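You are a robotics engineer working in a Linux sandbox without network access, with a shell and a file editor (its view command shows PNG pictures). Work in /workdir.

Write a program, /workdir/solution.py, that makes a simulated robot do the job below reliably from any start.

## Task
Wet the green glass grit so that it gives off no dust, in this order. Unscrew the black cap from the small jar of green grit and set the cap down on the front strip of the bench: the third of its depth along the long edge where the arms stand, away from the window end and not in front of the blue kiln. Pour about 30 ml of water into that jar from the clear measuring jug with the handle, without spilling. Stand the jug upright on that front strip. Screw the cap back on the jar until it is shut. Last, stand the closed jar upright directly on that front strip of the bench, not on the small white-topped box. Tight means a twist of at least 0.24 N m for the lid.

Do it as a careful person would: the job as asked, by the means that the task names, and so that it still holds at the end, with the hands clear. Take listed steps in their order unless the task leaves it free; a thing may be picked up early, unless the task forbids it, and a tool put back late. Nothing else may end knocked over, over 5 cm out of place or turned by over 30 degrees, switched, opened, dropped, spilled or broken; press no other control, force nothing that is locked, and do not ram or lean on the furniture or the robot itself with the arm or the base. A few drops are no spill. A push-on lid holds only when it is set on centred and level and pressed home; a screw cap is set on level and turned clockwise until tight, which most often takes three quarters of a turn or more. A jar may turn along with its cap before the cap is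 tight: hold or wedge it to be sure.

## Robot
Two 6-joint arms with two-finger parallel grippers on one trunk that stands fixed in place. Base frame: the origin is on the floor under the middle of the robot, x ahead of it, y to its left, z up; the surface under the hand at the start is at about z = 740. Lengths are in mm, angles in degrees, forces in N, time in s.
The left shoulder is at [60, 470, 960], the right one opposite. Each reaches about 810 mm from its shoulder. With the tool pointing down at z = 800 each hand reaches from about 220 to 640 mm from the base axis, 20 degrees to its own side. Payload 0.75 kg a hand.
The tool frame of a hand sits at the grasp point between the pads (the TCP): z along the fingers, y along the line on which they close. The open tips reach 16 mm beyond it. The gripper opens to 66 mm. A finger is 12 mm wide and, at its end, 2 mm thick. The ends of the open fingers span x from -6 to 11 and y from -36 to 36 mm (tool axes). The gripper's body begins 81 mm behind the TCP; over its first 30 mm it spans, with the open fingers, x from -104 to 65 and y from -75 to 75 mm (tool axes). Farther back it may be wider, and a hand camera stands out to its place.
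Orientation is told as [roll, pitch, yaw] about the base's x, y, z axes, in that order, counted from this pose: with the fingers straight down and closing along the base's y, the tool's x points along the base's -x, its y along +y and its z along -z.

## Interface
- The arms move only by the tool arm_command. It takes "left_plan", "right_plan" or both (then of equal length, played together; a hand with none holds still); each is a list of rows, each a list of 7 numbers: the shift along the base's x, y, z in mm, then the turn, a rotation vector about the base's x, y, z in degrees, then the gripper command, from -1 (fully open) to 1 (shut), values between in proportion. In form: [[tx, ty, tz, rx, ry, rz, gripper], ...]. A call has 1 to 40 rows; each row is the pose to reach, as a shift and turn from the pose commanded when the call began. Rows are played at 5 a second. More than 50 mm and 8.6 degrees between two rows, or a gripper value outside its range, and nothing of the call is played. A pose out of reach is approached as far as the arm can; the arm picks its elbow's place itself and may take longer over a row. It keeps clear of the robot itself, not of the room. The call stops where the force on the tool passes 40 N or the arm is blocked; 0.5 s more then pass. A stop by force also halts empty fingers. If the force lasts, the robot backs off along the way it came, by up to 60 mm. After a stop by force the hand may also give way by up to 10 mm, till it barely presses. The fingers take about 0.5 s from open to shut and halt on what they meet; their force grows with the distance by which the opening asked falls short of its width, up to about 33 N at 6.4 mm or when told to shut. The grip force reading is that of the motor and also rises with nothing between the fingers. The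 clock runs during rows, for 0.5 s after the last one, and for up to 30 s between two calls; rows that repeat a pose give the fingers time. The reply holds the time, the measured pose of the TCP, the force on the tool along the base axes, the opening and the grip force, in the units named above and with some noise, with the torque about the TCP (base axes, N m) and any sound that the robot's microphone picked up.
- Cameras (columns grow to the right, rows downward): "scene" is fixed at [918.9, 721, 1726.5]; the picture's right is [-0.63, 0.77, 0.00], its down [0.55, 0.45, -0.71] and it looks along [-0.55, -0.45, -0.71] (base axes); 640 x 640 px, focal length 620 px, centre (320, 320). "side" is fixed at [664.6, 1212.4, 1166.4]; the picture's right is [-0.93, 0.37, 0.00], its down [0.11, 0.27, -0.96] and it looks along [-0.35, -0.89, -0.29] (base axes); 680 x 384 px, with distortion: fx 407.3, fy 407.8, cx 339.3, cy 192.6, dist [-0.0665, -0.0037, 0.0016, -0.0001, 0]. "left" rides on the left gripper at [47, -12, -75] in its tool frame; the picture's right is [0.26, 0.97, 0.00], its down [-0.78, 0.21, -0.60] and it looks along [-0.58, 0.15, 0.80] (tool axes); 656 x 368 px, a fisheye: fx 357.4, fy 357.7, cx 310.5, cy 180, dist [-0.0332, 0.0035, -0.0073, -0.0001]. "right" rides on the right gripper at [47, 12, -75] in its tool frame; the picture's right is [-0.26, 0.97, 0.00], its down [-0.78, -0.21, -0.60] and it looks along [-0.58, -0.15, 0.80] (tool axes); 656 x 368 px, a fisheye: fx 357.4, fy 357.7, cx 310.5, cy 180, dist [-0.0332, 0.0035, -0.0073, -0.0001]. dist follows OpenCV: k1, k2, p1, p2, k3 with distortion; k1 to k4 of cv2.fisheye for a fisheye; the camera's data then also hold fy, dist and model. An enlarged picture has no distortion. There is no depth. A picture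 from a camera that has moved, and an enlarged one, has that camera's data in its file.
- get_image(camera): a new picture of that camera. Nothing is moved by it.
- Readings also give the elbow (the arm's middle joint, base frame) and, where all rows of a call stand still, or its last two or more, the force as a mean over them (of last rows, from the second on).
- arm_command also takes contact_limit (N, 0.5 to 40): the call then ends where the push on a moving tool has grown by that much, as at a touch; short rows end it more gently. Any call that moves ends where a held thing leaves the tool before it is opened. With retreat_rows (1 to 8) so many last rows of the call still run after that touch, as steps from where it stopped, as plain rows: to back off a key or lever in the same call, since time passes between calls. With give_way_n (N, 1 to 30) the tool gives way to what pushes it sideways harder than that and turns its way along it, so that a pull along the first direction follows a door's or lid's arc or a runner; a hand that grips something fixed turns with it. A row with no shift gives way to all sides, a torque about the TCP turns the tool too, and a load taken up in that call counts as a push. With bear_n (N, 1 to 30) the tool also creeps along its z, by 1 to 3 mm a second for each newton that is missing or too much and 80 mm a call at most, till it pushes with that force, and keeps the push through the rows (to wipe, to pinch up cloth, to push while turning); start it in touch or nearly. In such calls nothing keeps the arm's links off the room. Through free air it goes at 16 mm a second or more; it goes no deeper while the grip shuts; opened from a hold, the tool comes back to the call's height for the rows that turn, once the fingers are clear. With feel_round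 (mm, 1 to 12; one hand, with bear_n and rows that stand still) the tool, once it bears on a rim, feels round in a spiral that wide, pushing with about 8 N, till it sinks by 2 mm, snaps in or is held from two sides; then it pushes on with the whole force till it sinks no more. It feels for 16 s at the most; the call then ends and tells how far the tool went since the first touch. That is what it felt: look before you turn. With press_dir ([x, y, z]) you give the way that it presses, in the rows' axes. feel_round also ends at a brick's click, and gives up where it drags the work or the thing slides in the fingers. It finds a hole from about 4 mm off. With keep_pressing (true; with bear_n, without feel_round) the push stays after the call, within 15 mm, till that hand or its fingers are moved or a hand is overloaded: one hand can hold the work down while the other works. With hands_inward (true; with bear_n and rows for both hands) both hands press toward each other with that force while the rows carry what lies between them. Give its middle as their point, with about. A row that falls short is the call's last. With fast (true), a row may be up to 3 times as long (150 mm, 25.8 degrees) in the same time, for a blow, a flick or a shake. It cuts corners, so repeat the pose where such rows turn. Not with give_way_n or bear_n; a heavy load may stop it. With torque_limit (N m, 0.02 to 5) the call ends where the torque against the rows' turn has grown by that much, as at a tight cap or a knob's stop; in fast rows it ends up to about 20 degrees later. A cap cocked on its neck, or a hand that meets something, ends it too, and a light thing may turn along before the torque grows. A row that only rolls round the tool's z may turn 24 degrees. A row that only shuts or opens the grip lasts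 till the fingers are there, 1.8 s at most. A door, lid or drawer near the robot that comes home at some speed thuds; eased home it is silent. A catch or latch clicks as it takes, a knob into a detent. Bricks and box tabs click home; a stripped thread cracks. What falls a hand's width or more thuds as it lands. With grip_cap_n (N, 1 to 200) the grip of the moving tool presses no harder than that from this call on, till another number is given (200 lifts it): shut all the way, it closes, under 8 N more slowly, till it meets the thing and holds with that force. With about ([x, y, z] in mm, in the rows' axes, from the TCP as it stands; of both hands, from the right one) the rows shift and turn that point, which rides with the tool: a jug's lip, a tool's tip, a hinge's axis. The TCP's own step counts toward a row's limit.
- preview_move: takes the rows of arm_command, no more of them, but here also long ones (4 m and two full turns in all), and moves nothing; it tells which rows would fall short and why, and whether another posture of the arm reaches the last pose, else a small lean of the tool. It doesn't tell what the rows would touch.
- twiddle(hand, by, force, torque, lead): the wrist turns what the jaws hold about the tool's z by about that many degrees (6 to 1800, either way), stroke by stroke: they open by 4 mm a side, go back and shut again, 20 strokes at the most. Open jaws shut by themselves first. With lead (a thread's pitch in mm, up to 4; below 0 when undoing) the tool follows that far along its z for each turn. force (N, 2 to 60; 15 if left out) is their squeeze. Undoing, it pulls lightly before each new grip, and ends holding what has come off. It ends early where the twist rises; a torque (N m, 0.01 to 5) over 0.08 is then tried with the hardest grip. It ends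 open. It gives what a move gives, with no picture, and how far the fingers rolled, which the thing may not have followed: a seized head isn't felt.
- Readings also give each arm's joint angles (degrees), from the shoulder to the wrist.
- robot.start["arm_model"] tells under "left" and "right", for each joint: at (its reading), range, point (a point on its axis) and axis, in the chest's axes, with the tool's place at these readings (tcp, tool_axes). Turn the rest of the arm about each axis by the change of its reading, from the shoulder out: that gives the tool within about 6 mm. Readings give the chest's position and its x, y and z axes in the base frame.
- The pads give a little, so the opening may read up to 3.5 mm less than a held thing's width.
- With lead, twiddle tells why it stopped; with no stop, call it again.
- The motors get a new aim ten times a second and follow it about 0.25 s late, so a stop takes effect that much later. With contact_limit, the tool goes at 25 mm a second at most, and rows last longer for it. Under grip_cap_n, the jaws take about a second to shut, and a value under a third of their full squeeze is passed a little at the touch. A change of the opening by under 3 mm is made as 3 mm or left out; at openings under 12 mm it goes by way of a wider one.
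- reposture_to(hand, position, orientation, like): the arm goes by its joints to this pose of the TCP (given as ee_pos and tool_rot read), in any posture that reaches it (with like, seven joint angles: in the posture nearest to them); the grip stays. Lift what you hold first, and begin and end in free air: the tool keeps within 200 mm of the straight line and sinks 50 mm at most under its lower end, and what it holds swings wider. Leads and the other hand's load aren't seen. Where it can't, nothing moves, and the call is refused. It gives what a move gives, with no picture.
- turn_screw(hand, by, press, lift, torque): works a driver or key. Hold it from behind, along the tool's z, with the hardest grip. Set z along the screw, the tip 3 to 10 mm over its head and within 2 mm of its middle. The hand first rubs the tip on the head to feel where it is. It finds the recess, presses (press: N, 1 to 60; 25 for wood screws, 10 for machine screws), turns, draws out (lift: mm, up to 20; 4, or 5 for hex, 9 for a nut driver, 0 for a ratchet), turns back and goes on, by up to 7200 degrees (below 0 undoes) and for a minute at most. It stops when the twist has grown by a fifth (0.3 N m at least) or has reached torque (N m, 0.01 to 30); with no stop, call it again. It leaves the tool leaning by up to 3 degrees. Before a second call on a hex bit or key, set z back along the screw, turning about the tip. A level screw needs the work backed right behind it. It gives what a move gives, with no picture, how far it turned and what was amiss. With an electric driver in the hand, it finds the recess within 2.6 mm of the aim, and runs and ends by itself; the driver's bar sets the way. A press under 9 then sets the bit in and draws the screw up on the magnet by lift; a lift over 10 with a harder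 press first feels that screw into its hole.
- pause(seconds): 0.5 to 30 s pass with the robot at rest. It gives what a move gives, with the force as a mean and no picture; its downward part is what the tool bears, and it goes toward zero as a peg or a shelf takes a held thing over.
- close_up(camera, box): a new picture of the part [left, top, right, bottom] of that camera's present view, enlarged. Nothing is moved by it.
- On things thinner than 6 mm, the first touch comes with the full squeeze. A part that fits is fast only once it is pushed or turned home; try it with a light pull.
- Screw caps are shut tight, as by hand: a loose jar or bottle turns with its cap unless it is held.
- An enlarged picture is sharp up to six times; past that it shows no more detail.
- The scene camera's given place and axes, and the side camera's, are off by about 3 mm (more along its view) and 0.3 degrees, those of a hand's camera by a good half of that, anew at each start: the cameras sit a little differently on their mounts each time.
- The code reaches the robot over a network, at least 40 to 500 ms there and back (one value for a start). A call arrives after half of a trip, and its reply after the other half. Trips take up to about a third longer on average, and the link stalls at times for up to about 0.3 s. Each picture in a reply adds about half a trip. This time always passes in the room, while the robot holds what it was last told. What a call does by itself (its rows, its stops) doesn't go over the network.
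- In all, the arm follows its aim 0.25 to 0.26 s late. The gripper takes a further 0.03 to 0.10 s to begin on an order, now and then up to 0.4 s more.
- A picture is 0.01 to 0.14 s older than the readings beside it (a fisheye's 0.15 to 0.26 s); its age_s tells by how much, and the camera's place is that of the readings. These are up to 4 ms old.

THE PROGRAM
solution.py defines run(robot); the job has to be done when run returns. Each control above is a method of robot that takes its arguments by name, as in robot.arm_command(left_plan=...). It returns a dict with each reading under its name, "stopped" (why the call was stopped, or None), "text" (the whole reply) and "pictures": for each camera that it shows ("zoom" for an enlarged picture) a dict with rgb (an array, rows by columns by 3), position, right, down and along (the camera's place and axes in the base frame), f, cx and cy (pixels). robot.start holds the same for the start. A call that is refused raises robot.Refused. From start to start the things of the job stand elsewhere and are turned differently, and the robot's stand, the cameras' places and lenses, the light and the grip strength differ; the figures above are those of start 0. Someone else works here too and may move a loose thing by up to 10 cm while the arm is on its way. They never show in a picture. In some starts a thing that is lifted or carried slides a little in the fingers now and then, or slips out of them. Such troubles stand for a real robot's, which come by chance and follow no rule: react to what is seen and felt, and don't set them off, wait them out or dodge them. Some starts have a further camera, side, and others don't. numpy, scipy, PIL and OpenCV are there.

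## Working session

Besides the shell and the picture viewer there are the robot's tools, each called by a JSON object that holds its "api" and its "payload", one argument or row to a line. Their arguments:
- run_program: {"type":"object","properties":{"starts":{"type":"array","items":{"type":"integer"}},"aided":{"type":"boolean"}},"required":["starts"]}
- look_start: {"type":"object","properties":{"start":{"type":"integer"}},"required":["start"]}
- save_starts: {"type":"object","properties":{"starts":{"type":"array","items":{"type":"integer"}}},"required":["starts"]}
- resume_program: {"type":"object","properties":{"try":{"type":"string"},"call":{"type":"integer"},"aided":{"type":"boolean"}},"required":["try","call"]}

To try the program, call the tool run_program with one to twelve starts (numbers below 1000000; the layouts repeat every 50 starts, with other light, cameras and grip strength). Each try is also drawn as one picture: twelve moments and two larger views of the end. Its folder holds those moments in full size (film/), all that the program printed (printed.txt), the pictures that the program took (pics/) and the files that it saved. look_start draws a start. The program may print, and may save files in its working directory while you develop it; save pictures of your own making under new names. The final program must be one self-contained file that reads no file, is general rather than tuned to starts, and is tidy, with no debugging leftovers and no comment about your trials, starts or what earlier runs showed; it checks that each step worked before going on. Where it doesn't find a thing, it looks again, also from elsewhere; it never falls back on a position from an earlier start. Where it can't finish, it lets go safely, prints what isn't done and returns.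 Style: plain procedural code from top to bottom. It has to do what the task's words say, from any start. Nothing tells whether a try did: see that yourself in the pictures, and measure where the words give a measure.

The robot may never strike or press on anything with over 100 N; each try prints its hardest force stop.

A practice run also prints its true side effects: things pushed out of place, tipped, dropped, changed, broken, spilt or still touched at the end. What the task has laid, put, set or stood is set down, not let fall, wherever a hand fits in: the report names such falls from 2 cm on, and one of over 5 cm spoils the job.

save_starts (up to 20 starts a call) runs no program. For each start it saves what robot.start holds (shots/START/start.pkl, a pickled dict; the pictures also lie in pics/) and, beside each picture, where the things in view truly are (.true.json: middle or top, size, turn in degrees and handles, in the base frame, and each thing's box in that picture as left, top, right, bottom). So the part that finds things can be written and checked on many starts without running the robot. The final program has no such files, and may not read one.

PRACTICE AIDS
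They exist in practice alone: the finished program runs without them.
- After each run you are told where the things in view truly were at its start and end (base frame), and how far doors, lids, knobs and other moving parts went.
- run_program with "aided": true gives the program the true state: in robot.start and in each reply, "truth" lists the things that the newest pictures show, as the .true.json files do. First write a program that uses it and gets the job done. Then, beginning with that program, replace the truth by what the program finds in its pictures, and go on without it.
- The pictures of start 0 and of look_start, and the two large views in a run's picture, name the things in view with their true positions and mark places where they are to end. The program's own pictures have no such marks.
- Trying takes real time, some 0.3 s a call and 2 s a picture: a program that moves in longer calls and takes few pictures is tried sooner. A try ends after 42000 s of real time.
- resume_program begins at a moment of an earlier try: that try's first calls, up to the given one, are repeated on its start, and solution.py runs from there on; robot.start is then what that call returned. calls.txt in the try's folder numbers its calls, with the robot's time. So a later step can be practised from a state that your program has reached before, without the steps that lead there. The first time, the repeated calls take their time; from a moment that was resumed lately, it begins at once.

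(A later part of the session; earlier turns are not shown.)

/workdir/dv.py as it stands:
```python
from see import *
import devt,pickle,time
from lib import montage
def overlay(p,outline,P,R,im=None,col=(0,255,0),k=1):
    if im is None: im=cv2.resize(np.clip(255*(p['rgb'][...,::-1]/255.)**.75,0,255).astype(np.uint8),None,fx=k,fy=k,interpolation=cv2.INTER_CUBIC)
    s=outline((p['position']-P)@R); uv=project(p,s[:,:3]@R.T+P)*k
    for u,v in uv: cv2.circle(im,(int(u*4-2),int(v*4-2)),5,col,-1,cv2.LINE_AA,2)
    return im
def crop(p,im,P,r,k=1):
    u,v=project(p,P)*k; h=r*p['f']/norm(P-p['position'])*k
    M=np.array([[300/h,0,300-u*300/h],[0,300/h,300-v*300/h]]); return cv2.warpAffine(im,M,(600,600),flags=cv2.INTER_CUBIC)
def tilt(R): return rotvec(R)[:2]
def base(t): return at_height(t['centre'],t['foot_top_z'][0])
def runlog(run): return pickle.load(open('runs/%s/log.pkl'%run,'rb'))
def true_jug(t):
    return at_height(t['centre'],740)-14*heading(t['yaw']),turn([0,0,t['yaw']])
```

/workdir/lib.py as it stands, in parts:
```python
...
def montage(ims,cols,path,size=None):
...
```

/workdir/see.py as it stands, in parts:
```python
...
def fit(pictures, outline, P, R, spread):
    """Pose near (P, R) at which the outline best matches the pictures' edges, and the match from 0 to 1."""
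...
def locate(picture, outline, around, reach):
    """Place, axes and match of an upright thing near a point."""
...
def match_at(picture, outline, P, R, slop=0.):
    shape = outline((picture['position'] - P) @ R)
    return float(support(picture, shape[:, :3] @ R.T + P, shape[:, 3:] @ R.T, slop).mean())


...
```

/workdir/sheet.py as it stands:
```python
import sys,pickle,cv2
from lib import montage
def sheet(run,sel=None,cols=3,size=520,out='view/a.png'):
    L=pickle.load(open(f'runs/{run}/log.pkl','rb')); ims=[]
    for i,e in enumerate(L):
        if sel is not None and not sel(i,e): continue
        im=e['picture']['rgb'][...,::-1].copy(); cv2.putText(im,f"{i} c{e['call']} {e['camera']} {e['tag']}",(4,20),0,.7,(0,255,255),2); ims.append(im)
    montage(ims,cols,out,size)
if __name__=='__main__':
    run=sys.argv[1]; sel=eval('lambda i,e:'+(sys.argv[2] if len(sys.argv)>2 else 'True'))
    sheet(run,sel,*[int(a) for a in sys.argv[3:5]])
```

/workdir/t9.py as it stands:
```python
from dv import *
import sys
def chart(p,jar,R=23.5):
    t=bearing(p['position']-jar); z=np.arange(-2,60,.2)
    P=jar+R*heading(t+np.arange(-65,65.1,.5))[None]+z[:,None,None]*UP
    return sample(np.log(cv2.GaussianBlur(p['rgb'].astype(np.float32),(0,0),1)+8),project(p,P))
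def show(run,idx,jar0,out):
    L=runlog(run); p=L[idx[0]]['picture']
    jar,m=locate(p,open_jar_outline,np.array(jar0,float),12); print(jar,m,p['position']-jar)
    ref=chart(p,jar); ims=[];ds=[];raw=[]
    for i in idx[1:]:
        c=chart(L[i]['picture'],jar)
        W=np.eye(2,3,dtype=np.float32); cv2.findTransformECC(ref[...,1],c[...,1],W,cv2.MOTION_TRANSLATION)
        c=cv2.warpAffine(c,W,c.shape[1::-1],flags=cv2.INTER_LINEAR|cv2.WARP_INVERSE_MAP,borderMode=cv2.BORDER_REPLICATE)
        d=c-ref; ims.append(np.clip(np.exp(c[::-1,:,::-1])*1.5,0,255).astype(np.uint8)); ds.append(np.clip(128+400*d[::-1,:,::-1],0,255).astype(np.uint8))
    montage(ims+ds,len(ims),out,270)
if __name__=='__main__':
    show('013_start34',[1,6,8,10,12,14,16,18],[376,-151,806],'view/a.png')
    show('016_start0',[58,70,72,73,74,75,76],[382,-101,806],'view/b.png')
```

```bash
cd /workdir && cat > lg.py <<'E'
import sys,re
# compact log view: lg.py RUN [from to]
t=open(f'runs/{sys.argv[1]}/out.txt').read().split('\n')
a,b=(int(x) for x in sys.argv[2:4]) if len(sys.argv)>3 else (0,9999)
n=0
for l in t:
    m=re.match(r' *(\d+) +[\d.]+ [lr] ',l)
    if m: n=int(m.group(1))
    if a<=n<=b:
        l=re.sub(r' +',' ',l).replace('[ ','[').replace(' ]',']')
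        if '-f' not in sys.argv: l=re.sub(r' F \[.*?\] \[.*?\]','',l)
        l=l.replace('the force on the tool changed by as much as was asked; the commanded pose now lies on the row\'s line, as far along as the tool got','CONTACT')
        print(l[:230])
E
python3 lg.py 025_start1
```

```text
 true jar [430, -150, 842, -90, 0] lid [430, -150, 876, -90, 0] jug [413, 212, 812, -5, 0] box [430, -150, 773, -90, 0]
 2 2.5 r reposture<go [344.1 -229.4 1043.2] q [40.2 4. 88.4 0.1 89.9 0.3] o 66.0
 box [5.9 -5.8 1.6 -0.2 0.6 0.8] [16 23 23 24]
 4 5.4 l reposture<go [309.2 51.1 1073.6] q [59.3 30.6 43. 0. 107.7 0.3] o 66.0
 box [4.7 -14.7 0.6 -0.4 -3. 4.2] [15 24 24 18]
CHECKPOINT survey 5
 6 8.5 l reposture<go [333.3 221.1 1054.] q [40.3 2.1 88.7 2.4 92.9 -5.6] o 66.0
 examine left jug [400.6 206.9 740.6] [1. -1.8 0.6] -4 0.65
 rim [441. 248.5 868.] [457.8 282.8 868.] 14.028298369909237 77.44757666480285
 9 11.8 l fingers<gape [333.2 221.8 1053.5] q [40.2 1.9 89.1 2.4 92.7 -5.6] o 44.1
 10 13.2 l reposture<go [435.4 249.4 952.9] q [28.6 17.3 87.5 2.4 78.3 -19.] o 44.1
 11 14.5 l move<turn_jug [443.4 247.3 907.9] q [28.3 20.9 91.1 2.4 70.2 -19.6] o 44.1
 12 18.1 l move<turn_jug [441.9 250.1 868.] q [28. 23.4 95.4 2.6 62.9 -19.8] o 44.1
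 13 20.4 l fingers<grip [441. 248.3 867.9] q [28.1 23.4 95.4 3. 62.9 -19.9] o 3.0
 true jug [410, 215, 812, -10, 0]
 14 22.7 l move<shift [438.9 251. 891.5] q [28.2 21.6 93.3 2.3 68. -19.5] o 2.7
 true jug [409, 221, 833, -10, 4]
 15 25.2 l move<turn_jug [530.4 275. 899.1] q [20.8 33.8 71.3 2.5 76.3 -27.] o 2.7
 true jug [502, 243, 840, -11, 5]
 16 29.4 l turn_jug<ready_jug [459.6 283.3 896.] q [23.3 21.1 93.1 2.6 67.5 53.2] o 2.7
 true jug [486, 258, 837, 67, 5]
 17 30.5 l move<set_down [457. 283.7 892.7] q [23.5 21.1 93.8 2.4 67. 53.2] o 2.7
 true jug [483, 258, 834, 67, 5]
 18 33.4 l move<set_down [459.1 281.8 871.5] q [23.5 23. 95.2 2.6 63.2 53.3] o 2.7
 >> ["stopped in row 10 (left hand): CONTACT"]
 true jug [486, 255, 814, 67, 2]
 19 35.2 l fingers<withdraw [457.2 282.9 871.6] q [23.5 23. 95.2 2.6 64. 53.1] o 44.4
 true jug [485, 257, 812, 67, 0]
 20 37.6 l move<withdraw [457.5 281.9 943.] q [23.6 18.3 88. 2.7 76.3 53.2] o 44.4
 21 38.9 l move<rise [458.2 281.8 999.3] q [23.6 16.3 80. 2.5 86.2 53.2] o 44.4
 22 40.7 l reposture<go [371.6 300.1 1054.8] q [26.4 -0.5 91.8 2.4 92. -5.5] o 44.4
 examine left jug [480.3 237.7 744.3] [-9.3 3.4 4.3] 67 0.54
CHECKPOINT ready_jug 23
 24 43.5 l fingers<gape [370.4 300.5 1054.4] q [26.4 -0.6 92. 2.4 92.1 -5.9] o 66.0
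 25 46.6 l reposture<go [376.6 -88.2 988.1] q [64.2 26.6 90. 83. -13.4 101.8] o 66.0
 box [-3.9 -0. -0.7 -0.3 0.4 -0.2] [14 20 22 24]
 examine left jar [433.9 -155.5 806.1] [-0.7 -0.2 0.1] 0 0.86
 28 50.5 l move<hold_jar [391.2 -110.7 866.5] q [63.6 44. 84.9 48.6 -19.4 138.1] o 66.0
 examine left jar [434.4 -155.4 806.4] [0.5 0.1 0.4] 0 0.75
 30 52.8 l move<hold_jar [410. -125.9 858.1] q [62.6 48.7 78. 49.2 -18.2 136.7] o 66.0
 31 55.3 l move<hold_jar [433. -154.7 845.3] q [61.6 56.7 64.1 60.9 -13.8 123.3] o 66.0
 32 57.3 l fingers<grip [433.5 -155. 845.7] q [61.6 56.7 64.1 60.5 -13.7 123.4] o 49.5
 33 60.4 r reposture<go [433.1 -158.6 969.7] q [40.8 27. 69.2 -0.3 84.2 161.6] o 66.0
 34 61.6 r move<take_top [435. -154.7 915.3] q [40.9 29.9 74.9 -0.2 75.4 161.9] o 66.0
 true jar [429, -151, 844, -91, 0]
 examine right cap [434.7 -158.1 873.2] [0.2 -2.6 2.7] 0 0.77
 36 65.1 r move<take_top [433.8 -157.8 891.1] q [40.8 30.3 79. -0.3 70.2 161.3] o 66.0
 37 67.2 r fingers<grip [433.2 -157.1 890.9] q [40.8 30.3 79.1 -0.2 70.1 161.3] o 42.3
 38 69.8 r roll<unscrew [433.5 -157.6 891.] q [40.8 30.3 79.1 -0.2 70.1 146.7] o 42.3
 true lid [430, -151, 877, -76, 0]
 39 75.1 r roll<unscrew [434.9 -156.7 892.6] q [40.8 30.2 79. 0.2 70.4 -25.7] o 42.3
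 true jar [428, -153, 844, -91, 1] lid [428, -153, 879, 96, 1]
 40 79.8 r roll<unscrew [434.1 -157.2 894.3] q [40.7 30. 78.9 -0.2 70.6 -158.9] o 42.3
 true jar [430, -151, 844, -91, 3] lid [431, -153, 881, -131, 0]
 41 82.2 r move<shift [433. -158.9 902.8] q [40.7 29.5 78.1 -0.3 72.5 -158.9] o 42.3
 true lid [430, -155, 889, -131, 1]
 gap [-0.5 -1.9 76.4] guess [-0.2 -1.7 76.4] [434.9 -158. 808.5] 0.77 0.73
 43 84.6 r move<shift [433.6 -158.5 939.9] q [40.8 27.8 73.7 -0.4 78.7 -158.5] o 42.3
 true lid [430, -154, 926, -131, 1]
 44 87.5 r move<park_cap [444.3 -318.9 934.5] q [22.2 13. 97.7 0.1 68. -157.6] o 42.3
 true lid [442, -315, 921, -151, 1]
 45 90.0 r move<set_down [447.2 -320.4 785.9] q [22. 28.5 106.1 -0.5 44.3 -157.1] o 42.3
 true lid [445, -317, 769, -153, 3]
 46 92.9 r move<set_down [444.7 -320.1 763.6] q [22.1 31.5 106.5 -0.3 41.5 -157.2] o 42.3
 >> ["stopped in row 10 (right hand): CONTACT"]
 true lid [442, -317, 747, -153, 1]
 47 95.0 r fingers<withdraw [444.8 -319.9 763.7] q [22.1 31.5 106.4 -0.2 41.5 -157.2] o 66.0
 48 97.5 r move<withdraw [445. -320.2 833.3] q [22.1 23. 104.2 -0.2 52.8 -157.3] o 66.0
 49 99.1 l fingers<withdraw [434. -155.4 845.3] q [61.5 56.9 63.8 60.7 -13.6 123.4] o 65.7
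 true jar [429, -151, 842, -91, 0]
 50 101.6 l move<withdraw [394.8 -110.7 874.4] q [63.1 43.3 85.1 45.3 -19.2 140.] o 65.7
 examine right cap [445. -324.5 741.3] [0.4 -4.2 1.3] 0 0.87
CHECKPOINT open_jar 51
 52 104.5 r move<rise [445.9 -319.5 941.5] q [22.1 13.6 95.4 -0.2 71. -157.3] o 66.0
 53 106.3 r reposture<watch [494.7 -294.7 907.] q [7.8 32.9 80.6 37.2 82.4 -117.1] o 66.0
 box [2.8 -1.4 -1.2 -0. -0.5 -0.4] [24 15 12 24]
 55 109.5 l move<rise [393.6 -107.3 997.3] q [63.2 30.6 81.3 100. -13.2 83.4] o 65.7
 56 112.6 l reposture<go [361. 302.2 1055.3] q [27. -2.9 94.5 2.5 91.3 -5.5] o 65.7
 examine left jug [481.9 238.7 744.2] [1.6 1. 4.2] 67 0.7
 examine right jar [432.8 -155.5 805.5] [-2.1 2.5 -3.] 0 0.64
 62 117.3 l fingers<gape [359.5 304.6 1055.1] q [26.8 -2.9 94.7 2.3 91.8 -5.6] o 35.7
 63 121.2 l reposture<go [469. 346.7 981.6] q [8.6 2.4 145.6 -15.1 -50.6 4.8] o 35.7
 64 123.9 l move<take_jug [476.7 342.9 835.2] q [9.4 38.6 140.4 -10.5 -80.4 -3.6] o 35.7
 65 125.4 l move<take_jug [481.8 341.8 841.5] q [9. 37.9 139.6 -11.5 -79.9 -3.5] o 35.7
 examine right jug [484.5 248.3 740.8] [2.6 9.6 0.8] 68 0.52
 67 128.7 l move<take_jug [522.2 326.1 836.9] q [11.1 39.8 130.9 -9.1 -72.9 -2.3] o 35.7
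 68 130.7 l fingers<grip [522.5 325.8 837.2] q [11.1 39.8 130.8 -9.1 -72.9 -1.9] o 8.1
 69 132.8 l move<shift [523.2 325.5 861.3] q [11.2 34.5 132.3 -9.2 -68.9 -2.4] o 8.1
 true jug [486, 259, 831, 67, 4]
CHECKPOINT jug 69
 70 135.1 l move<shift [519.1 326.9 988.4] q [11.2 8.3 134.5 -12.6 -45.2 3.8] o 8.1
 true jug [483, 260, 957, 67, 4]
 71 139.7 l travel<bring_jug [555.3 -24.6 994.] q [44.5 38.4 80.1 10. -20.3 -7.8] o 5.7
 true jug [491, -75, 966, 48, 2]
 72 143.9 l bring_jug<wet_grit [541.8 -41.8 1011.9] q [48.8 38.3 77.9 32.5 -22.9 -77.5] o 5.7
 true jug [511, -55, 932, 48, 49]
 73 145.3 r reposture<watch [501. -309.5 855.2] q [0.8 47.9 76.4 53.1 92.9 -129.1] o 66.0
CHECKPOINT near 73
 jug [-0.6 11.5 0.6] [-1.6 -1.7 -1.7] 0.5 jar [-2.4 5.7 1.] 0.67
 75 148.5 l move<bring_jug [533.2 -51.5 1008.5] q [50.8 39. 76.7 41.8 -23.5 -90.5] o 5.7
 true jug [505, -59, 926, 47, 54]
 jug [0. -0.7 -0.1] [-0.1 0.5 -0.1] 0.5 jar [-3.8 10.5 0.8] 0.65
 77 152.2 l move<bring_jug [529.4 -43.5 994.3] q [51.2 39. 79.8 41.3 -27. -92.1] o 5.7
 true jug [504, -48, 911, 48, 57]
 jug [-1.4 5.4 2.5] [0.2 1.2 -0.] 0.46 jar [-1. 3. 0.2] 0.62
CHECKPOINT brought 78
 80 154.8 l tip<pour [524.4 -50.1 1000.3] q [51.4 38.9 79.8 36.7 -27.5 -89.] o 5.7
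 true jug [501, -55, 916, 49, 58]
 tilt 57.2 56.81 lip [4.7 3.7 79.2] 10.199999999999998 0.006 154.8
 82 156.4 l tip<pour [523.5 -52.6 1000.5] q [51.3 38.9 79.6 34.9 -26.7 -89.4] o 5.7
 true jug [501, -55, 916, 47, 59]
 tilt 58.400000000000006 58.6 lip [4.1 6.2 75.7] 10.399999999999997 0.011 156.4
 84 158.1 l tip<pour [523.4 -55. 1004.3] q [51.2 38.9 78.9 34.1 -25.8 -89.9] o 5.7
 true jug [503, -56, 919, 46, 60]
 tilt 59.60000000000001 59.53 lip [4.5 6.2 77.5] 10.199999999999998 0.008 158.1
 86 159.6 l tip<pour [523.4 -56.9 1007.2] q [51.2 38.9 78.6 33.4 -25.7 -90.9] o 5.7
 true jug [504, -56, 922, 46, 62]
 tilt 60.80000000000001 61.11 lip [6.6 7.1 77.1] 10.199999999999998 0.015 159.6
 88 161.3 l tip<pour [522.3 -59.1 1009.3] q [51.3 38.9 78.3 33.1 -25.4 -91.6] o 5.7
 true jug [504, -58, 924, 46, 63]
 tilt 62.000000000000014 61.92 lip [6. 7. 77.6] 9.999999999999996 0.01 161.3
 90 162.8 l tip<pour [520. -62.4 1011.8] q [51.6 38.9 77.8 33.5 -25.1 -92.9] o 5.7
 true jug [503, -60, 926, 45, 64]
 tilt 63.20000000000002 62.85 lip [4.8 5.6 78.3] 10.199999999999998 0.009 162.8
 92 164.5 l tip<pour [518.3 -65.2 1013.9] q [51.7 38.8 77.6 32.2 -24.8 -93.3] o 5.7
 true jug [502, -61, 928, 45, 65]
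 true jug [503, -61, 930, 45, 65]
 tilt 64.40000000000002 64.4 lip [4.8 6.3 77.4] 10.199999999999998 0.007 164.5
 94 166.1 l tip<pour [517.3 -68.2 1018.4] q [51.8 38.8 76.9 32.2 -24.4 -94.7] o 5.7
 true jug [503, -63, 932, 45, 66]
 tilt 65.60000000000002 65.54 lip [5.4 5.5 79.7] 12.599999999999996 0.009 166.1
 96 167.8 l tip<pour [516. -70.3 1018.4] q [52. 38.8 76.7 32.4 -23.8 -96.2] o 5.7
 true jug [502, -63, 932, 43, 68]
 tilt 66.80000000000003 66.8 lip [5.2 6.6 77.5] 4.599999999999999 0.011 167.8
 98 169.3 l tip<pour [513.2 -73.6 1021.8] q [52.3 38.8 76.3 31.7 -23.8 -96.6] o 5.7
 true jug [501, -66, 936, 44, 69]
 tilt 68.00000000000003 67.77 lip [4. 5.1 79.1] 11.999999999999996 0.008 169.3
100 170.8 l tip<pour [511.5 -75.6 1023.9] q [52.5 38.8 76.1 32.3 -24. -98.5] o 5.7
 true jug [501, -67, 938, 44, 70]
 tilt 69.20000000000003 69.1 lip [4.7 5.2 79.] 3.1999999999999993 0.008 170.8
102 172.4 l tip<pour [510.6 -77.4 1025.5] q [52.6 38.8 75.9 31.7 -23.7 -99.7] o 5.7
 true jug [502, -67, 939, 44, 72]
 tilt 70.40000000000003 70.83 lip [6.6 6.8 77.6] 9.599999999999998 0.014 172.4
104 174.1 l tip<pour [508. -79.9 1026.7] q [52.9 38.7 75.7 31.6 -23.7 -100.3] o 5.7
 true jug [500, -68, 941, 43, 72]
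 tilt 71.60000000000004 71.44 lip [4.8 5.7 77.9] 12.599999999999996 0.011 174.1
106 176.0 l tip<pour [505.6 -83.9 1030.7] q [53.1 38.7 75.1 31.2 -23.1 -101.5] o 5.4
 true jug [499, -71, 945, 43, 74]
 tilt 72.80000000000004 72.88 lip [4.5 4.9 79.5] 13.199999999999996 0.015 176.0
108 177.6 l tip<pour [505.2 -84.2 1031.5] q [53.1 38.7 75. 30.9 -23. -102.] o 5.4
 tilt 74.00000000000004 73.58 lip [5.2 6.2 79.3] 13.399999999999997 0.013 177.6
110 179.2 l tip<pour [502.1 -87.3 1032.3] q [53.6 38.7 74.8 32.2 -23. -104.7] o 5.4
 true jug [498, -72, 947, 42, 76]
 tilt 75.20000000000005 75.17 lip [4.9 6. 77.8] 13.199999999999996 0.015 179.2
112 180.8 l tip<pour [500.9 -88.8 1034.4] q [53.6 38.7 74.8 30.9 -23.2 -104.6] o 5.4
 true jug [499, -73, 949, 43, 77]
 tilt 76.40000000000005 76.22 lip [5.8 6.3 78.4] 13.399999999999997 0.016 180.8
114 182.4 l tip<pour [498.3 -90.9 1035.7] q [53.9 38.6 74.7 30.7 -23.3 -105.9] o 5.4
 true jug [497, -74, 950, 44, 78]
 tilt 77.60000000000005 77.75 lip [6.2 7.1 77.6] 13.399999999999997 0.018 182.4
116 184.0 l tip<pour [494.4 -95.3 1038.4] q [54.3 38.6 74.2 31. -22.9 -107.6] o 5.4
 true jug [495, -77, 953, 43, 80]
 tilt 78.80000000000005 79.06 lip [4.4 5.6 78.6] 13.399999999999997 0.015 184.0
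118 185.6 l tip<pour [492.8 -97. 1040.5] q [54.3 38.6 74.1 29.2 -22.9 -106.9] o 5.4
 true jug [495, -78, 956, 45, 81]
 tilt 80.00000000000006 80.01 lip [4.9 5.6 79.4] 13.199999999999996 0.02 185.6
120 187.7 l tip<pour [506.5 -84.1 1034.7] q [53.2 38.6 74.6 32.9 -22.9 -102.9] o 5.4
 true jug [500, -72, 948, 44, 73]
CHECKPOINT poured 121
CHECKPOINT wet_grit 121
122 193.0 l return_jug<stand_jug [549.1 -16.4 1015.2] q [44.7 34.4 82. 14.6 -17.1 -14.3] o 3.9
 true jug [481, -63, 983, 49, 3]
123 197.7 l travel<return_jug [525.5 326.4 971.9] q [11.2 12.9 133.9 -11. -50.5 0.5] o 3.6
 true jug [478, 265, 935, 68, 6]
124 199.9 l move<set_down [520. 326. 858.7] q [11.2 34.7 132.8 -9.1 -69.4 -3.5] o 3.6
 true jug [471, 265, 824, 68, 5]
125 202.2 l move<set_down [525.6 328.4 845.3] q [11. 38.2 130.9 -8.5 -71.6 -2.2] o 3.6
 >> ["stopped in row 7 (left hand): CONTACT"]
 true jug [476, 266, 814, 68, 2]
126 203.9 l fingers<withdraw [525.2 328.1 845.2] q [10.9 38.2 131. -8.7 -71.6 -3.5] o 35.4
 true jug [476, 263, 812, 69, 0]
127 206.4 l move<withdraw [467. 350.3 867.5] q [8.1 31.4 144.7 -11.8 -78.7 -4.9] o 35.7
128 207.8 r reposture<watch [486.9 -273.7 893.] q [10.3 34.1 81.9 38.8 81.2 -115.4] o 66.0
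129 209.8 l move<rise [467.3 348.9 998.9] q [8. -1.1 145.4 -16.6 -47.9 5.1] o 35.7
130 213.6 l reposture<go [360.4 307.5 1050.] q [26.5 -2.7 95.3 2.2 91.3 -5.6] o 35.7
 examine left jug [473.9 244.1 743.1] [-8. 5.5 3.1] 70 0.46
CHECKPOINT stand_jug 134
135 218.0 l fingers<gape [360.4 306.5 1052.] q [26.5 -2.8 95.1 2.3 91.4 -5.8] o 65.7
136 221.1 l reposture<go [367.1 -69.5 991.5] q [64.1 23.1 95.1 77.4 -14.3 107.6] o 65.7
 box [-0.1 -0.4 -0.6 0.1 -0. 0.] [20 24 24 24]
 examine left jar [432.9 -156.3 804.8] [7.3 -20.1 -3.1] 0 0.72
139 225.3 l move<hold_jar [391.2 -110.5 866.] q [63.5 43.8 85.1 48.7 -19. 138.] o 65.7
 examine left jar [433.5 -156.6 805.2] [0.6 -0.3 -0.8] 0 0.63
141 227.6 l move<hold_jar [408.9 -128.3 858.3] q [62.7 48.8 77.7 48.6 -18.4 136.7] o 65.7
142 230.1 l move<hold_jar [431.6 -154.5 845.2] q [61.8 56.4 64.5 61.5 -13.9 123.3] o 65.7
143 232.1 l fingers<grip [431.6 -155.7 846.3] q [61.7 56.4 64.4 60.2 -13.8 124.4] o 49.8
144 233.4 r move<rise [485.9 -273.5 932.1] q [10.5 31.1 79. 38. 86. -111.2] o 66.0
145 235.2 r reposture<go [441.2 -326.4 829.2] q [21.5 23.3 104.9 0. 54.1 -137.9] o 66.0
146 236.5 r move<take_top [446.3 -324.3 796.8] q [21.7 26.7 106.9 -0.6 46. -138.5] o 66.0
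 examine right cap [448.2 -322.7 742.] [3.2 1.8 2.] 0 0.82
148 240.1 r move<take_top [445.9 -322.7 758.7] q [21.7 32. 107.1 0. 40.7 -138.4] o 66.0
149 241.6 r move<take_top [446.5 -323.7 759.] q [21.7 31.9 107. -0.5 40.8 -138.] o 66.0
150 243.0 r move<take_top [449.5 -322.2 762.5] q [21.7 31.9 106.1 -0.4 41.8 -138.1] o 66.0
151 245.1 r fingers<grip [449.6 -321.4 762.6] q [21.7 31.9 106.1 0. 41.8 -138.4] o 42.6
 true lid [441, -319, 747, -153, 0]
152 248.2 r move<shift [447.9 -325.4 954.2] q [21.2 12.3 94.8 0. 73.1 -138.8] o 42.6
 true lid [440, -323, 938, -153, 1]
CHECKPOINT picked 152
 cap [-0.8 3.1 19.9] [-3.8 0.8 0.] 0.83
155 251.3 r reposture<go [431.8 -160.7 959.] q [40.7 26. 73. -0.2 81.8 -138.4] o 42.6
 true lid [423, -159, 943, -133, 1]
156 253.5 r move<seat_cap [434.1 -154.6 905.6] q [41.1 29.8 77.2 -0.2 74. -138.1] o 42.6
 true lid [425, -153, 889, -133, 1]
 gap [-3.5 -1.2 77.5] guess [-0.2 -0.3 80.6] [432.9 -156.7 806.7] 0.72 0.62
158 255.6 r move<seat_cap [436. -153. 902.6] q [41.2 29.8 77.7 -0.2 72.4 -138.2] o 42.6
 true lid [427, -151, 886, -133, 0]
 gap [-1. 0.1 74.4] guess [-1.3 0.6 74.5] [432.9 -156.7 806.6] 0.72 0.65
CHECKPOINT over 159
160 257.8 r centre<seat_cap [436.8 -152.8 903.4] q [41.1 29.8 77.6 -0.3 72.5 -138.2] o 42.6
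161 260.0 r seat_cap<shut_jar [437.5 -152.8 901.7] q [41.1 29.9 77.7 -0.3 72.1 -138.2] o 42.6
 true lid [429, -151, 886, -133, 0]
 gap [0.3 0.9 73.9] guess [0.6 0.3 73.5] [433.1 -156.9 806.5] 0.73 0.65
163 262.1 r centre<seat_cap [437.5 -152.9 901.7] q [41. 29.9 77.7 -0.2 72.1 -138.3] o 42.6
164 263.6 r centre<seat_cap [437.5 -153. 901.7] q [41. 29.9 77.7 -0.2 72.1 -138.3] o 42.6
165 265.0 r centre<seat_cap [437.1 -154.2 901.8] q [41. 29.9 77.7 -0.4 72.5 -138.3] o 42.6
166 266.5 r centre<seat_cap [437.1 -154.2 901.8] q [41. 29.9 77.7 -0.4 72.5 -138.3] o 42.6
167 267.9 r centre<seat_cap [437. -154.2 901.8] q [41.1 29.9 77.7 -0.5 72.6 -138.1] o 42.6
168 269.4 r centre<seat_cap [437.1 -153. 901.6] q [41.1 29.9 77.7 -0.3 72.2 -138.1] o 42.6
169 271.8 r seat_cap<shut_jar [436.3 -153.4 895.7] q [41.1 30.6 77.9 -0.3 72. -138.1] o 42.6
 true lid [427, -152, 879, -133, 0]
 gap [-0.1 -0. 67.8] guess [-1.2 0.1 68.] [432.1 -156.9 806.5] 0.66 0.62
171 278.8 r roll<screw_down [435.2 -157.1 894.1] q [41.2 30.8 77.8 -0.5 72. -12.4] o 42.6
 >> ['stopped in row 28 (right hand): the torque grew by the amount asked; the commanded pose is now the measured one']
 true jar [427, -152, 843, -90, 1] lid [427, -152, 878, 101, 1]
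172 280.4 r roll<screw_down [435. -157.2 894.2] q [41.2 30.8 77.8 -0.5 72.1 -11.8] o 42.3
 >> ['stopped in row 4 (right hand): the torque grew by the amount asked; the commanded pose is now the measured one']
CHECKPOINT tight 172
 gap [-0.3 0.5 61.7] guess [0. 0. 65.5] [431.7 -157.6 806.1] 0.65 0.65
174 283.1 l fingers<withdraw [431.1 -155.4 844.4] q [61.8 56.6 64.1 62.8 -13.5 123.9] o 65.7
175 285.6 l move<withdraw [389.9 -112.6 874.6] q [63.6 43. 85.3 46.4 -19.1 141.6] o 65.7
CHECKPOINT shut_jar 175
176 288.0 r move<shift [435.8 -157.5 919.9] q [41.2 30.2 73.8 -0.7 78. -11.5] o 42.6
 true jar [427, -153, 868, -90, 2] lid [427, -152, 903, 100, 2]
177 291.1 r move<carry_jar [445.4 -319. 929.8] q [22.7 13.7 97.7 -0.3 67.7 -9.6] o 42.6
 true jar [440, -313, 879, -110, 1] lid [440, -313, 914, 80, 1]
178 292.9 r move<set_down [442.1 -320.8 856.1] q [22.6 19.6 104.7 -0.3 55. -9.1] o 42.6
 true jar [437, -315, 805, -111, 1] lid [436, -315, 840, 79, 1]
179 296.0 r move<set_down [442.3 -320.9 827.5] q [22.5 23.3 105.1 -0.1 51.7 -9.7] o 42.6
 >> ["stopped in row 11 (right hand): CONTACT"]
 true jar [436, -315, 777, -111, 0] lid [436, -315, 812, 80, 0]
180 298.5 r fingers<withdraw [442.1 -320.4 827.6] q [22.5 23.3 105.1 0.1 51.8 -9.9] o 66.0
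181 301.0 r move<withdraw [440.5 -322.4 897.8] q [22.4 16.6 100.2 -0.2 64.7 -9.8] o 66.0
182 302.3 r move<rise [441.2 -322.5 940.3] q [22.2 13.4 96. 0.1 71.8 -9.8] o 66.0
183 303.9 r reposture<go [318.6 -369.9 1058.7] q [22.6 -15.1 106.8 -0.2 89.5 2.1] o 66.0
 examine right jar [441.4 -319.5 743.7] [-3.2 0.7 3.7] 0 0.82
185 307.3 l move<rise [388.6 -108. 989.5] q [63.6 30.7 82.2 97.7 -12.9 87.9] o 65.7
CHECKPOINT stand_jar 185
Done.
```

View /workdir/runs/025_start1/film.png

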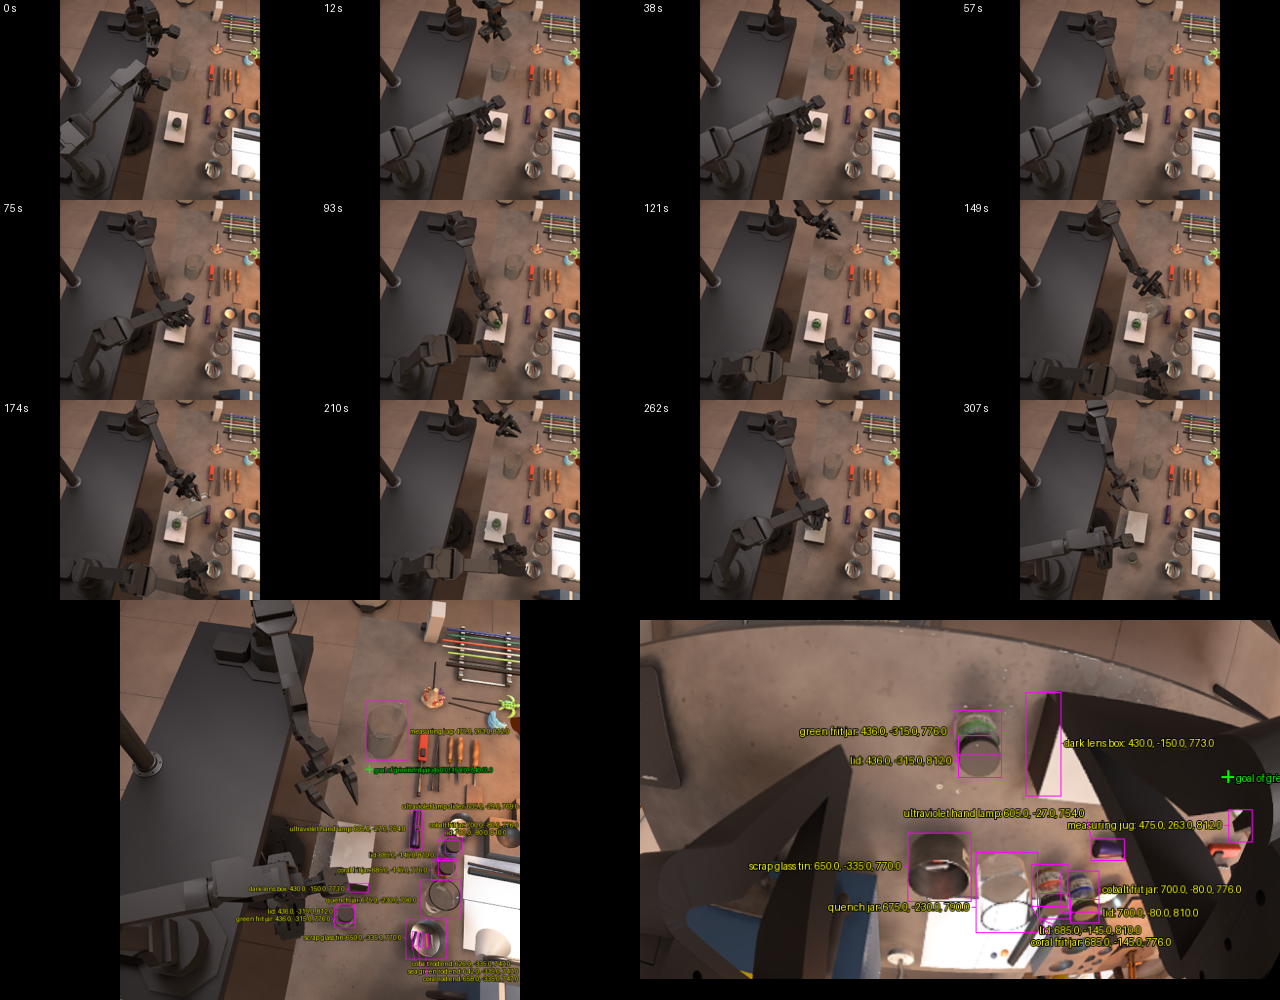

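```bash
cd /workdir && python3 lg.py 025_start1 36 41 -f; python3 lg.py 025_start1 168 177 -f; python3 - <<'E'
from dv import *
L=runlog('025_start1')
print([(i,e['call'],e['camera'],e['tag']) for i,e in enumerate(L)])
E
python3 sheet.py 025_start1 'e["call"] in (74,76,78,79,95,97,99,101,103,105,109,121)' 4 480; head -c 1500 runs/025_start1/calls.txt | tail -c 300; ls -la --time-style=full-iso runs/025_start1/*.pkl | awk '{print $7,$9}'
```

```text
 36 65.1 r move<take_top [433.8 -157.8 891.1] q [40.8 30.3 79. -0.3 70.2 161.3] F [4.7, 3.5, 1.4] [-0.09, 0.19, 0.0] o 66.0
 37 67.2 r fingers<grip [433.2 -157.1 890.9] q [40.8 30.3 79.1 -0.2 70.1 161.3] F [-2.7, -2.0, 0.5] [0.32, -0.25, -0.08] o 42.3
 38 69.8 r roll<unscrew [433.5 -157.6 891.] q [40.8 30.3 79.1 -0.2 70.1 146.7] F [2.9, 3.1, 0.4] [-0.09, 0.39, -0.39] o 42.3
 true lid [430, -151, 877, -76, 0]
 39 75.1 r roll<unscrew [434.9 -156.7 892.6] q [40.8 30.2 79. 0.2 70.4 -25.7] F [3.4, 4.4, -5.5] [0.22, 0.09, -0.14] o 42.3
 true jar [428, -153, 844, -91, 1] lid [428, -153, 879, 96, 1]
 40 79.8 r roll<unscrew [434.1 -157.2 894.3] q [40.7 30. 78.9 -0.2 70.6 -158.9] F [-1.1, -0.2, -1.6] [0.21, -0.19, -0.01] o 42.3
 true jar [430, -151, 844, -91, 3] lid [431, -153, 881, -131, 0]
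 41 82.2 r move<shift [433. -158.9 902.8] q [40.7 29.5 78.1 -0.3 72.5 -158.9] F [4.4, 3.6, -1.2] [-0.19, 0.33, -0.01] o 42.3
 true lid [430, -155, 889, -131, 1]
 gap [-0.5 -1.9 76.4] guess [-0.2 -1.7 76.4] [434.9 -158. 808.5] 0.77 0.73
168 269.4 r centre<seat_cap [437.1 -153. 901.6] q [41.1 29.9 77.7 -0.3 72.2 -138.1] F [3.9, 2.7, 2.5] [-0.19, 0.07, 0.03] o 42.6
169 271.8 r seat_cap<shut_jar [436.3 -153.4 895.7] q [41.1 30.6 77.9 -0.3 72. -138.1] F [-3.4, -3.7, 1.8] [0.1, -0.02, 0.02] o 42.6
 true lid [427, -152, 879, -133, 0]
 gap [-0.1 -0. 67.8] guess [-1.2 0.1 68.] [432.1 -156.9 806.5] 0.66 0.62
171 278.8 r roll<screw_down [435.2 -157.1 894.1] q [41.2 30.8 77.8 -0.5 72. -12.4] F [-2.1, -0.2, -1.1] [-0.03, -0.18, -0.08] o 42.6
 >> ['stopped in row 28 (right hand): the torque grew by the amount asked; the commanded pose is now the measured one']
 true jar [427, -152, 843, -90, 1] lid [427, -152, 878, 101, 1]
172 280.4 r roll<screw_down [435. -157.2 894.2] q [41.2 30.8 77.8 -0.5 72.1 -11.8] F [-5.4, -4.7, -2.2] [0.3, -0.02, 0.16] o 42.3
 >> ['stopped in row 4 (right hand): the torque grew by the amount asked; the commanded pose is now the measured one']
CHECKPOINT tight 172
 gap [-0.3 0.5 61.7] guess [0. 0. 65.5] [431.7 -157.6 806.1] 0.65 0.65
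174 283.1 l fingers<withdraw [431.1 -155.4 844.4] q [61.8 56.6 64.1 62.8 -13.5 123.9] F [-2.3, 2.7, 0.2] [-0.02, -0.23, 0.25] o 65.7
175 285.6 l move<withdraw [389.9 -112.6 874.6] q [63.6 43. 85.3 46.4 -19.1 141.6] F [5.8, -9.2, -4.1] [0.13, 0.3, -0.1] o 65.7
CHECKPOINT shut_jar 175
176 288.0 r move<shift [435.8 -157.5 919.9] q [41.2 30.2 73.8 -0.7 78. -11.5] F [10.5, 9.1, -1.1] [-0.29, 0.28, 0.02] o 42.6
 true jar [427, -153, 868, -90, 2] lid [427, -152, 903, 100, 2]
177 291.1 r move<carry_jar [445.4 -319. 929.8] q [22.7 13.7 97.7 -0.3 67.7 -9.6] F [11.3, 4.8, -1.6] [-0.1, 0.21, -0.02] o 42.6
 true jar [440, -313, 879, -110, 1] lid [440, -313, 914, 80, 1]
[(0, 1, 'scene', 'survey'), (1, 3, 'right', 'sight_box'), (2, 5, 'left', 'sight_box'), (3, 7, 'left', 'search'), (4, 8, 'left_zoom', 'examine'), (5, 23, 'left_zoom', 'examine'), (6, 26, 'left', 'sight_box'), (7, 27, 'left_zoom', 'examine'), (8, 29, 'left_zoom', 'examine'), (9, 35, 'right_zoom', 'examine'), (10, 42, 'left', 'cap_gap'), (11, 51, 'right_zoom', 'examine'), (12, 54, 'right', 'sight_box'), (13, 57, 'left_zoom', 'examine'), (14, 58, 'right_zoom', 'examine'), (15, 59, 'right_zoom', 'wet_grit'), (16, 60, 'scene_zoom', 'wet_grit'), (17, 61, 'left_zoom', 'wet_grit'), (18, 66, 'right_zoom', 'examine'), (19, 74, 'right_zoom', 'sight_jug'), (20, 76, 'right_zoom', 'sight_jug'), (21, 78, 'right_zoom', 'sight_jug'), (22, 79, 'right_zoom', 'pour'), (23, 81, 'right_zoom', 'pour'), (24, 83, 'right_zoom', 'pour'), (25, 85, 'right_zoom', 'pour'), (26, 87, 'right_zoom', 'pour'), (27, 89, 'right_zoom', 'pour'), (28, 91, 'right_zoom', 'pour'), (29, 93, 'right_zoom', 'pour'), (30, 95, 'right_zoom', 'pour'), (31, 97, 'right_zoom', 'pour'), (32, 99, 'right_zoom', 'pour'), (33, 101, 'right_zoom', 'pour'), (34, 103, 'right_zoom', 'pour'),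 (35, 105, 'right_zoom', 'pour'), (36, 107, 'right_zoom', 'pour'), (37, 109, 'right_zoom', 'pour'), (38, 111, 'right_zoom', 'pour'), (39, 113, 'right_zoom', 'pour'), (40, 115, 'right_zoom', 'pour'), (41, 117, 'right_zoom', 'pour'), (42, 119, 'right_zoom', 'pour'), (43, 121, 'right_zoom', 'pour'), (44, 131, 'left_zoom', 'examine'), (45, 132, 'right_zoom', 'stand_jug'), (46, 133, 'scene_zoom', 'stand_jug'), (47, 134, 'left_zoom', 'stand_jug'), (48, 137, 'left', 'sight_box'), (49, 138, 'left_zoom', 'examine'), (50, 140, 'left_zoom', 'examine'), (51, 147, 'right_zoom', 'examine'), (52, 153, 'right', 'seat_cap'), (53, 154, 'left', 'seat_cap'), (54, 157, 'left', 'cap_gap'), (55, 159, 'left', 'cap_gap'), (56, 162, 'left', 'cap_gap'), (57, 170, 'left', 'cap_gap'), (58, 173, 'left', 'cap_gap'), (59, 184, 'right_zoom', 'examine')]
57 113.3 s close_up
58 114.2 s close_up
59 115.0 s close_up
60 115.5 s close_up
61 116.0 s close_up
62 117.3 s arm_command
63 121.2 s reposture_to
64 123.9 s arm_command
65 125.4 s arm_command
66 125.8 s close_up
67 128.7 s arm_command
68 130.7 s arm_command
69 132.8 s arm_command
70 135.1 s arm_com14:10:05.368223133 runs/025_start1/cp_brought.pkl
14:09:07.176220351 runs/025_start1/cp_jug.pkl
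14:09:27.993748704 runs/025_start1/cp_near.pkl
14:08:32.528218695 runs/025_start1/cp_open_jar.pkl
14:29:54.832279997 runs/025_start1/cp_over.pkl
14:29:31.608808278 runs/025_start1/cp_picked.pkl
14:24:57.740265794 runs/025_start1/cp_poured.pkl
14:06:53.188213945 runs/025_start1/cp_ready_jug.pkl
14:32:28.004287319 runs/025_start1/cp_shut_jar.pkl
14:33:01.604288926 runs/025_start1/cp_stand_jar.pkl
14:28:24.476275677 runs/025_start1/cp_stand_jug.pkl
14:06:07.836211777 runs/025_start1/cp_survey.pkl
14:32:16.812286784 runs/025_start1/cp_tight.pkl
14:24:57.748265794 runs/025_start1/cp_wet_grit.pkl
14:33:02.264288957 runs/025_start1/log.pkl
14:33:02.276288958 runs/025_start1/state.pkl
```

View /workdir/view/a.png

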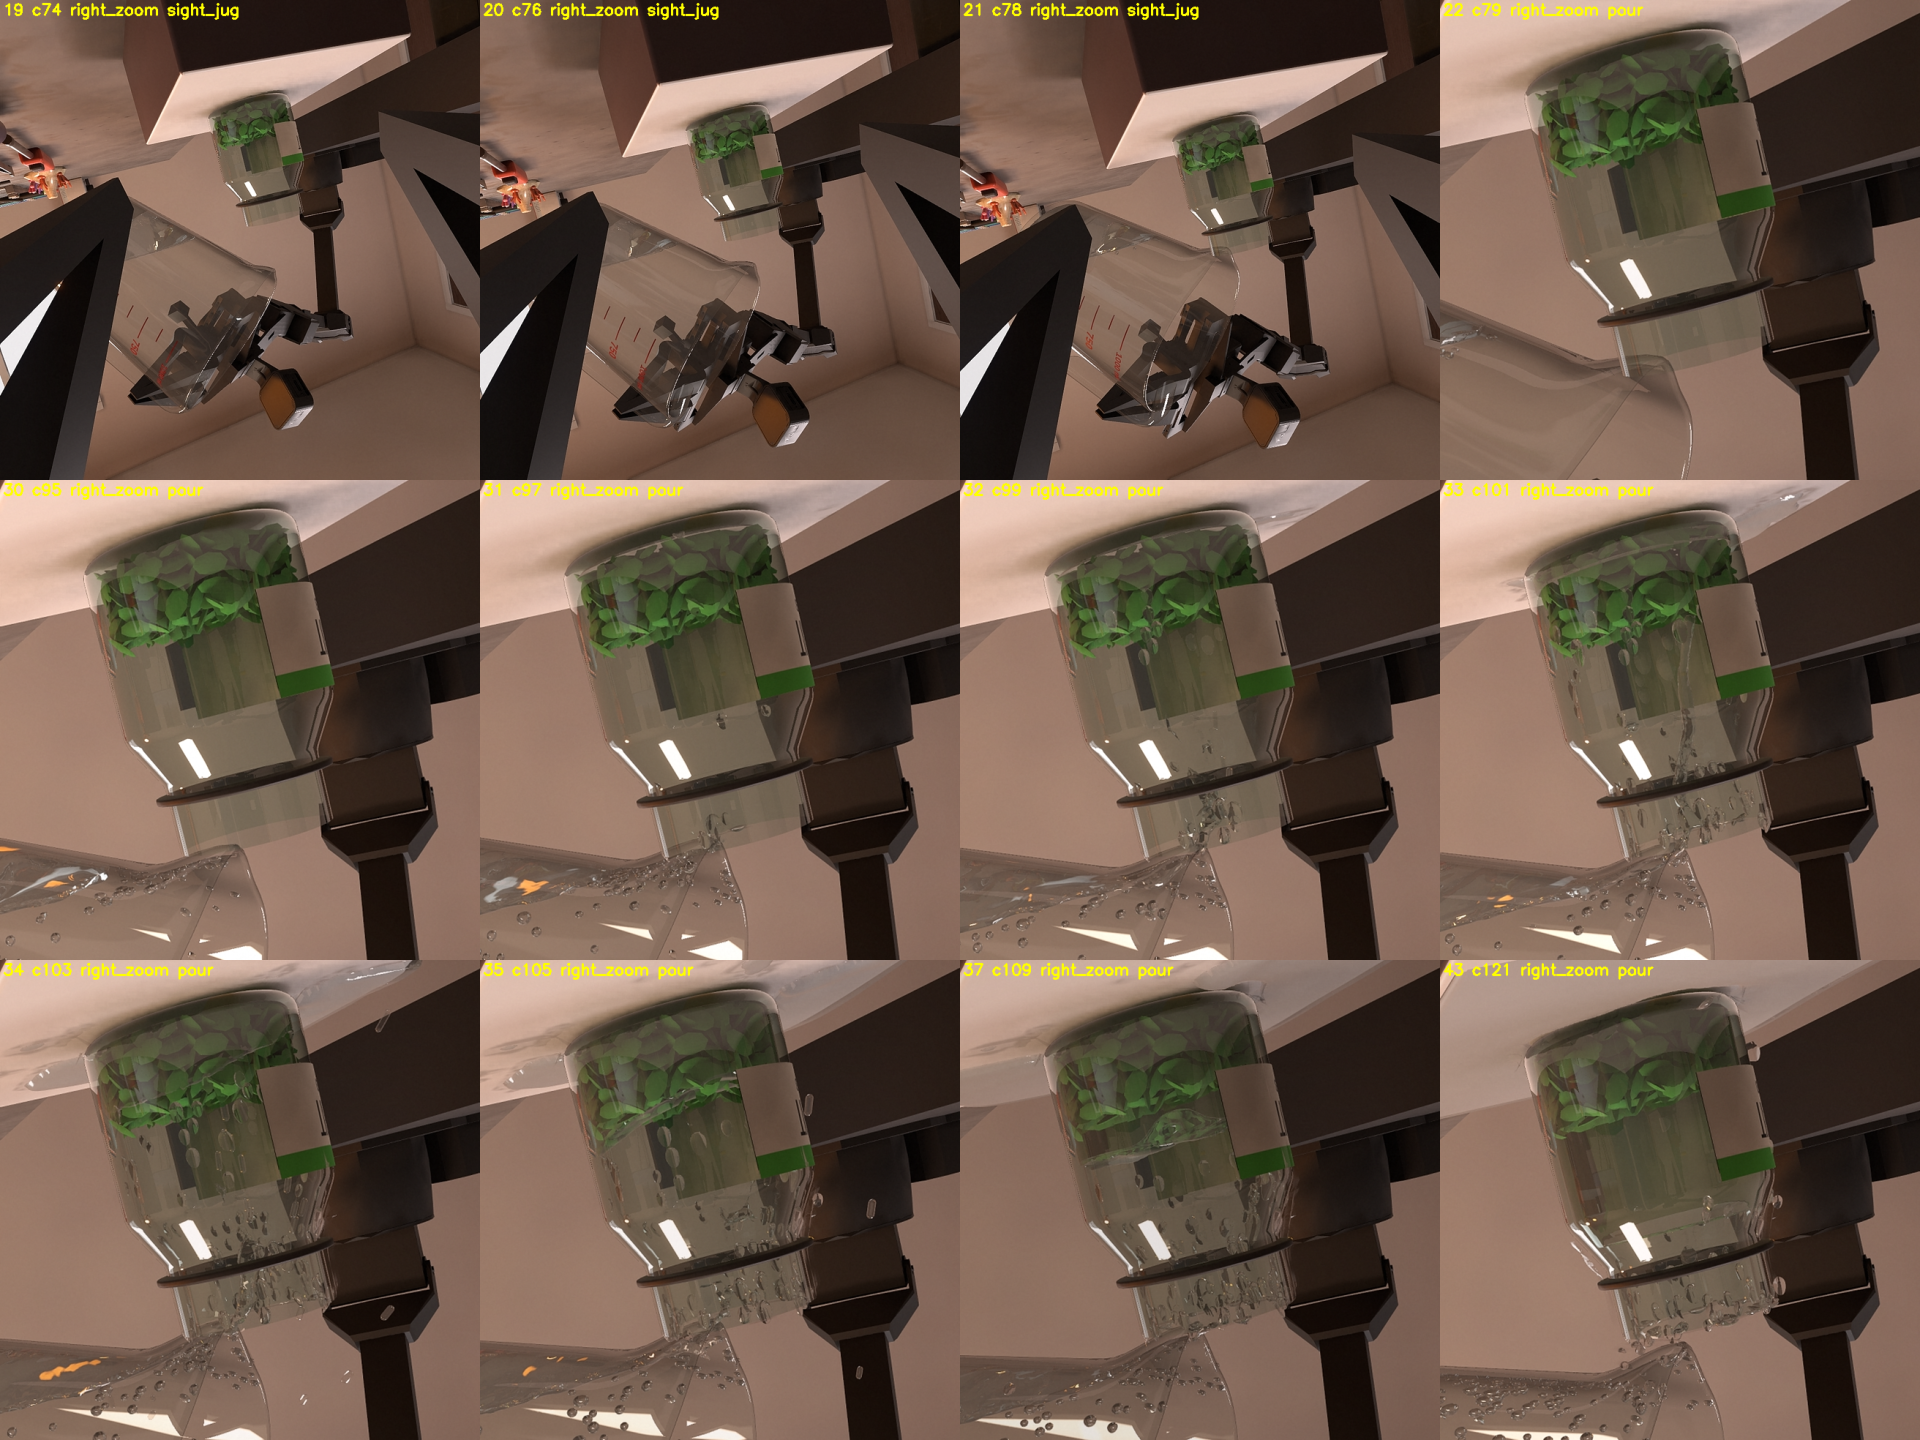

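```bash
cd /workdir && cat > t12.py <<'E'
from dv import *
L=runlog('025_start1')
jar=np.array([434.6,-155.3,806.])
p=L[22]['picture']; print(p['position']-jar)
ims=[]
for i in (14,21,22):
    p=L[i]['picture']
    for J in (jar,):
        P,_,m=locate(p,open_jar_outline,J,12); print(i,P-jar,m, match_at(p,open_jar_outline,jar,LEVEL))
        im=overlay(p,open_jar_outline,P,LEVEL,k=2); im=overlay(p,open_jar_outline,jar,LEVEL,im,(0,0,255),k=2); ims.append(crop(p,im,jar+38*UP,50,2))
montage(ims,3,'view/b.png')
import t9
p=L[22]['picture']; jar=fit([p],open_jar_outline,jar,LEVEL,[2,.5,2,0,0,0])[0]; print(jar)
ref=t9.chart(p,jar); ims=[];ds=[]
for i in (30,31,32,33,34,35,36,37):
    c=t9.chart(L[i]['picture'],jar)
    W=np.eye(2,3,dtype=np.float32); cv2.findTransformECC(ref[...,1],c[...,1],W,cv2.MOTION_TRANSLATION)
    c=cv2.warpAffine(c,W,c.shape[1::-1],flags=cv2.INTER_LINEAR|cv2.WARP_INVERSE_MAP,borderMode=cv2.BORDER_REPLICATE)
    d=c-ref; ims.append(np.clip(np.exp(c[::-1,:,::-1])*2,0,255).astype(np.uint8)); ds.append(np.clip(128+600*d[::-1,:,::-1],0,255).astype(np.uint8))
montage(ims[:4]+ds[:4]+ims[4:]+ds[4:],4,'view/a.png',400)
E
python3 t12.py
```

```text
[  93.21442677 -240.37628145   44.25175068]
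14 [-3.87970755  3.77828024 -1.77309832] 0.6712995169154569 0.3975767853994082
21 [-4.30665424  5.66788234  0.92737797] 0.6529285822900186 0.5532204520798814
22 [-4.47310384  4.53286859  0.85714093] 0.5989164404666834 0.43686414056055595
[ 431.93440289 -154.39778732  806.59222369]
```

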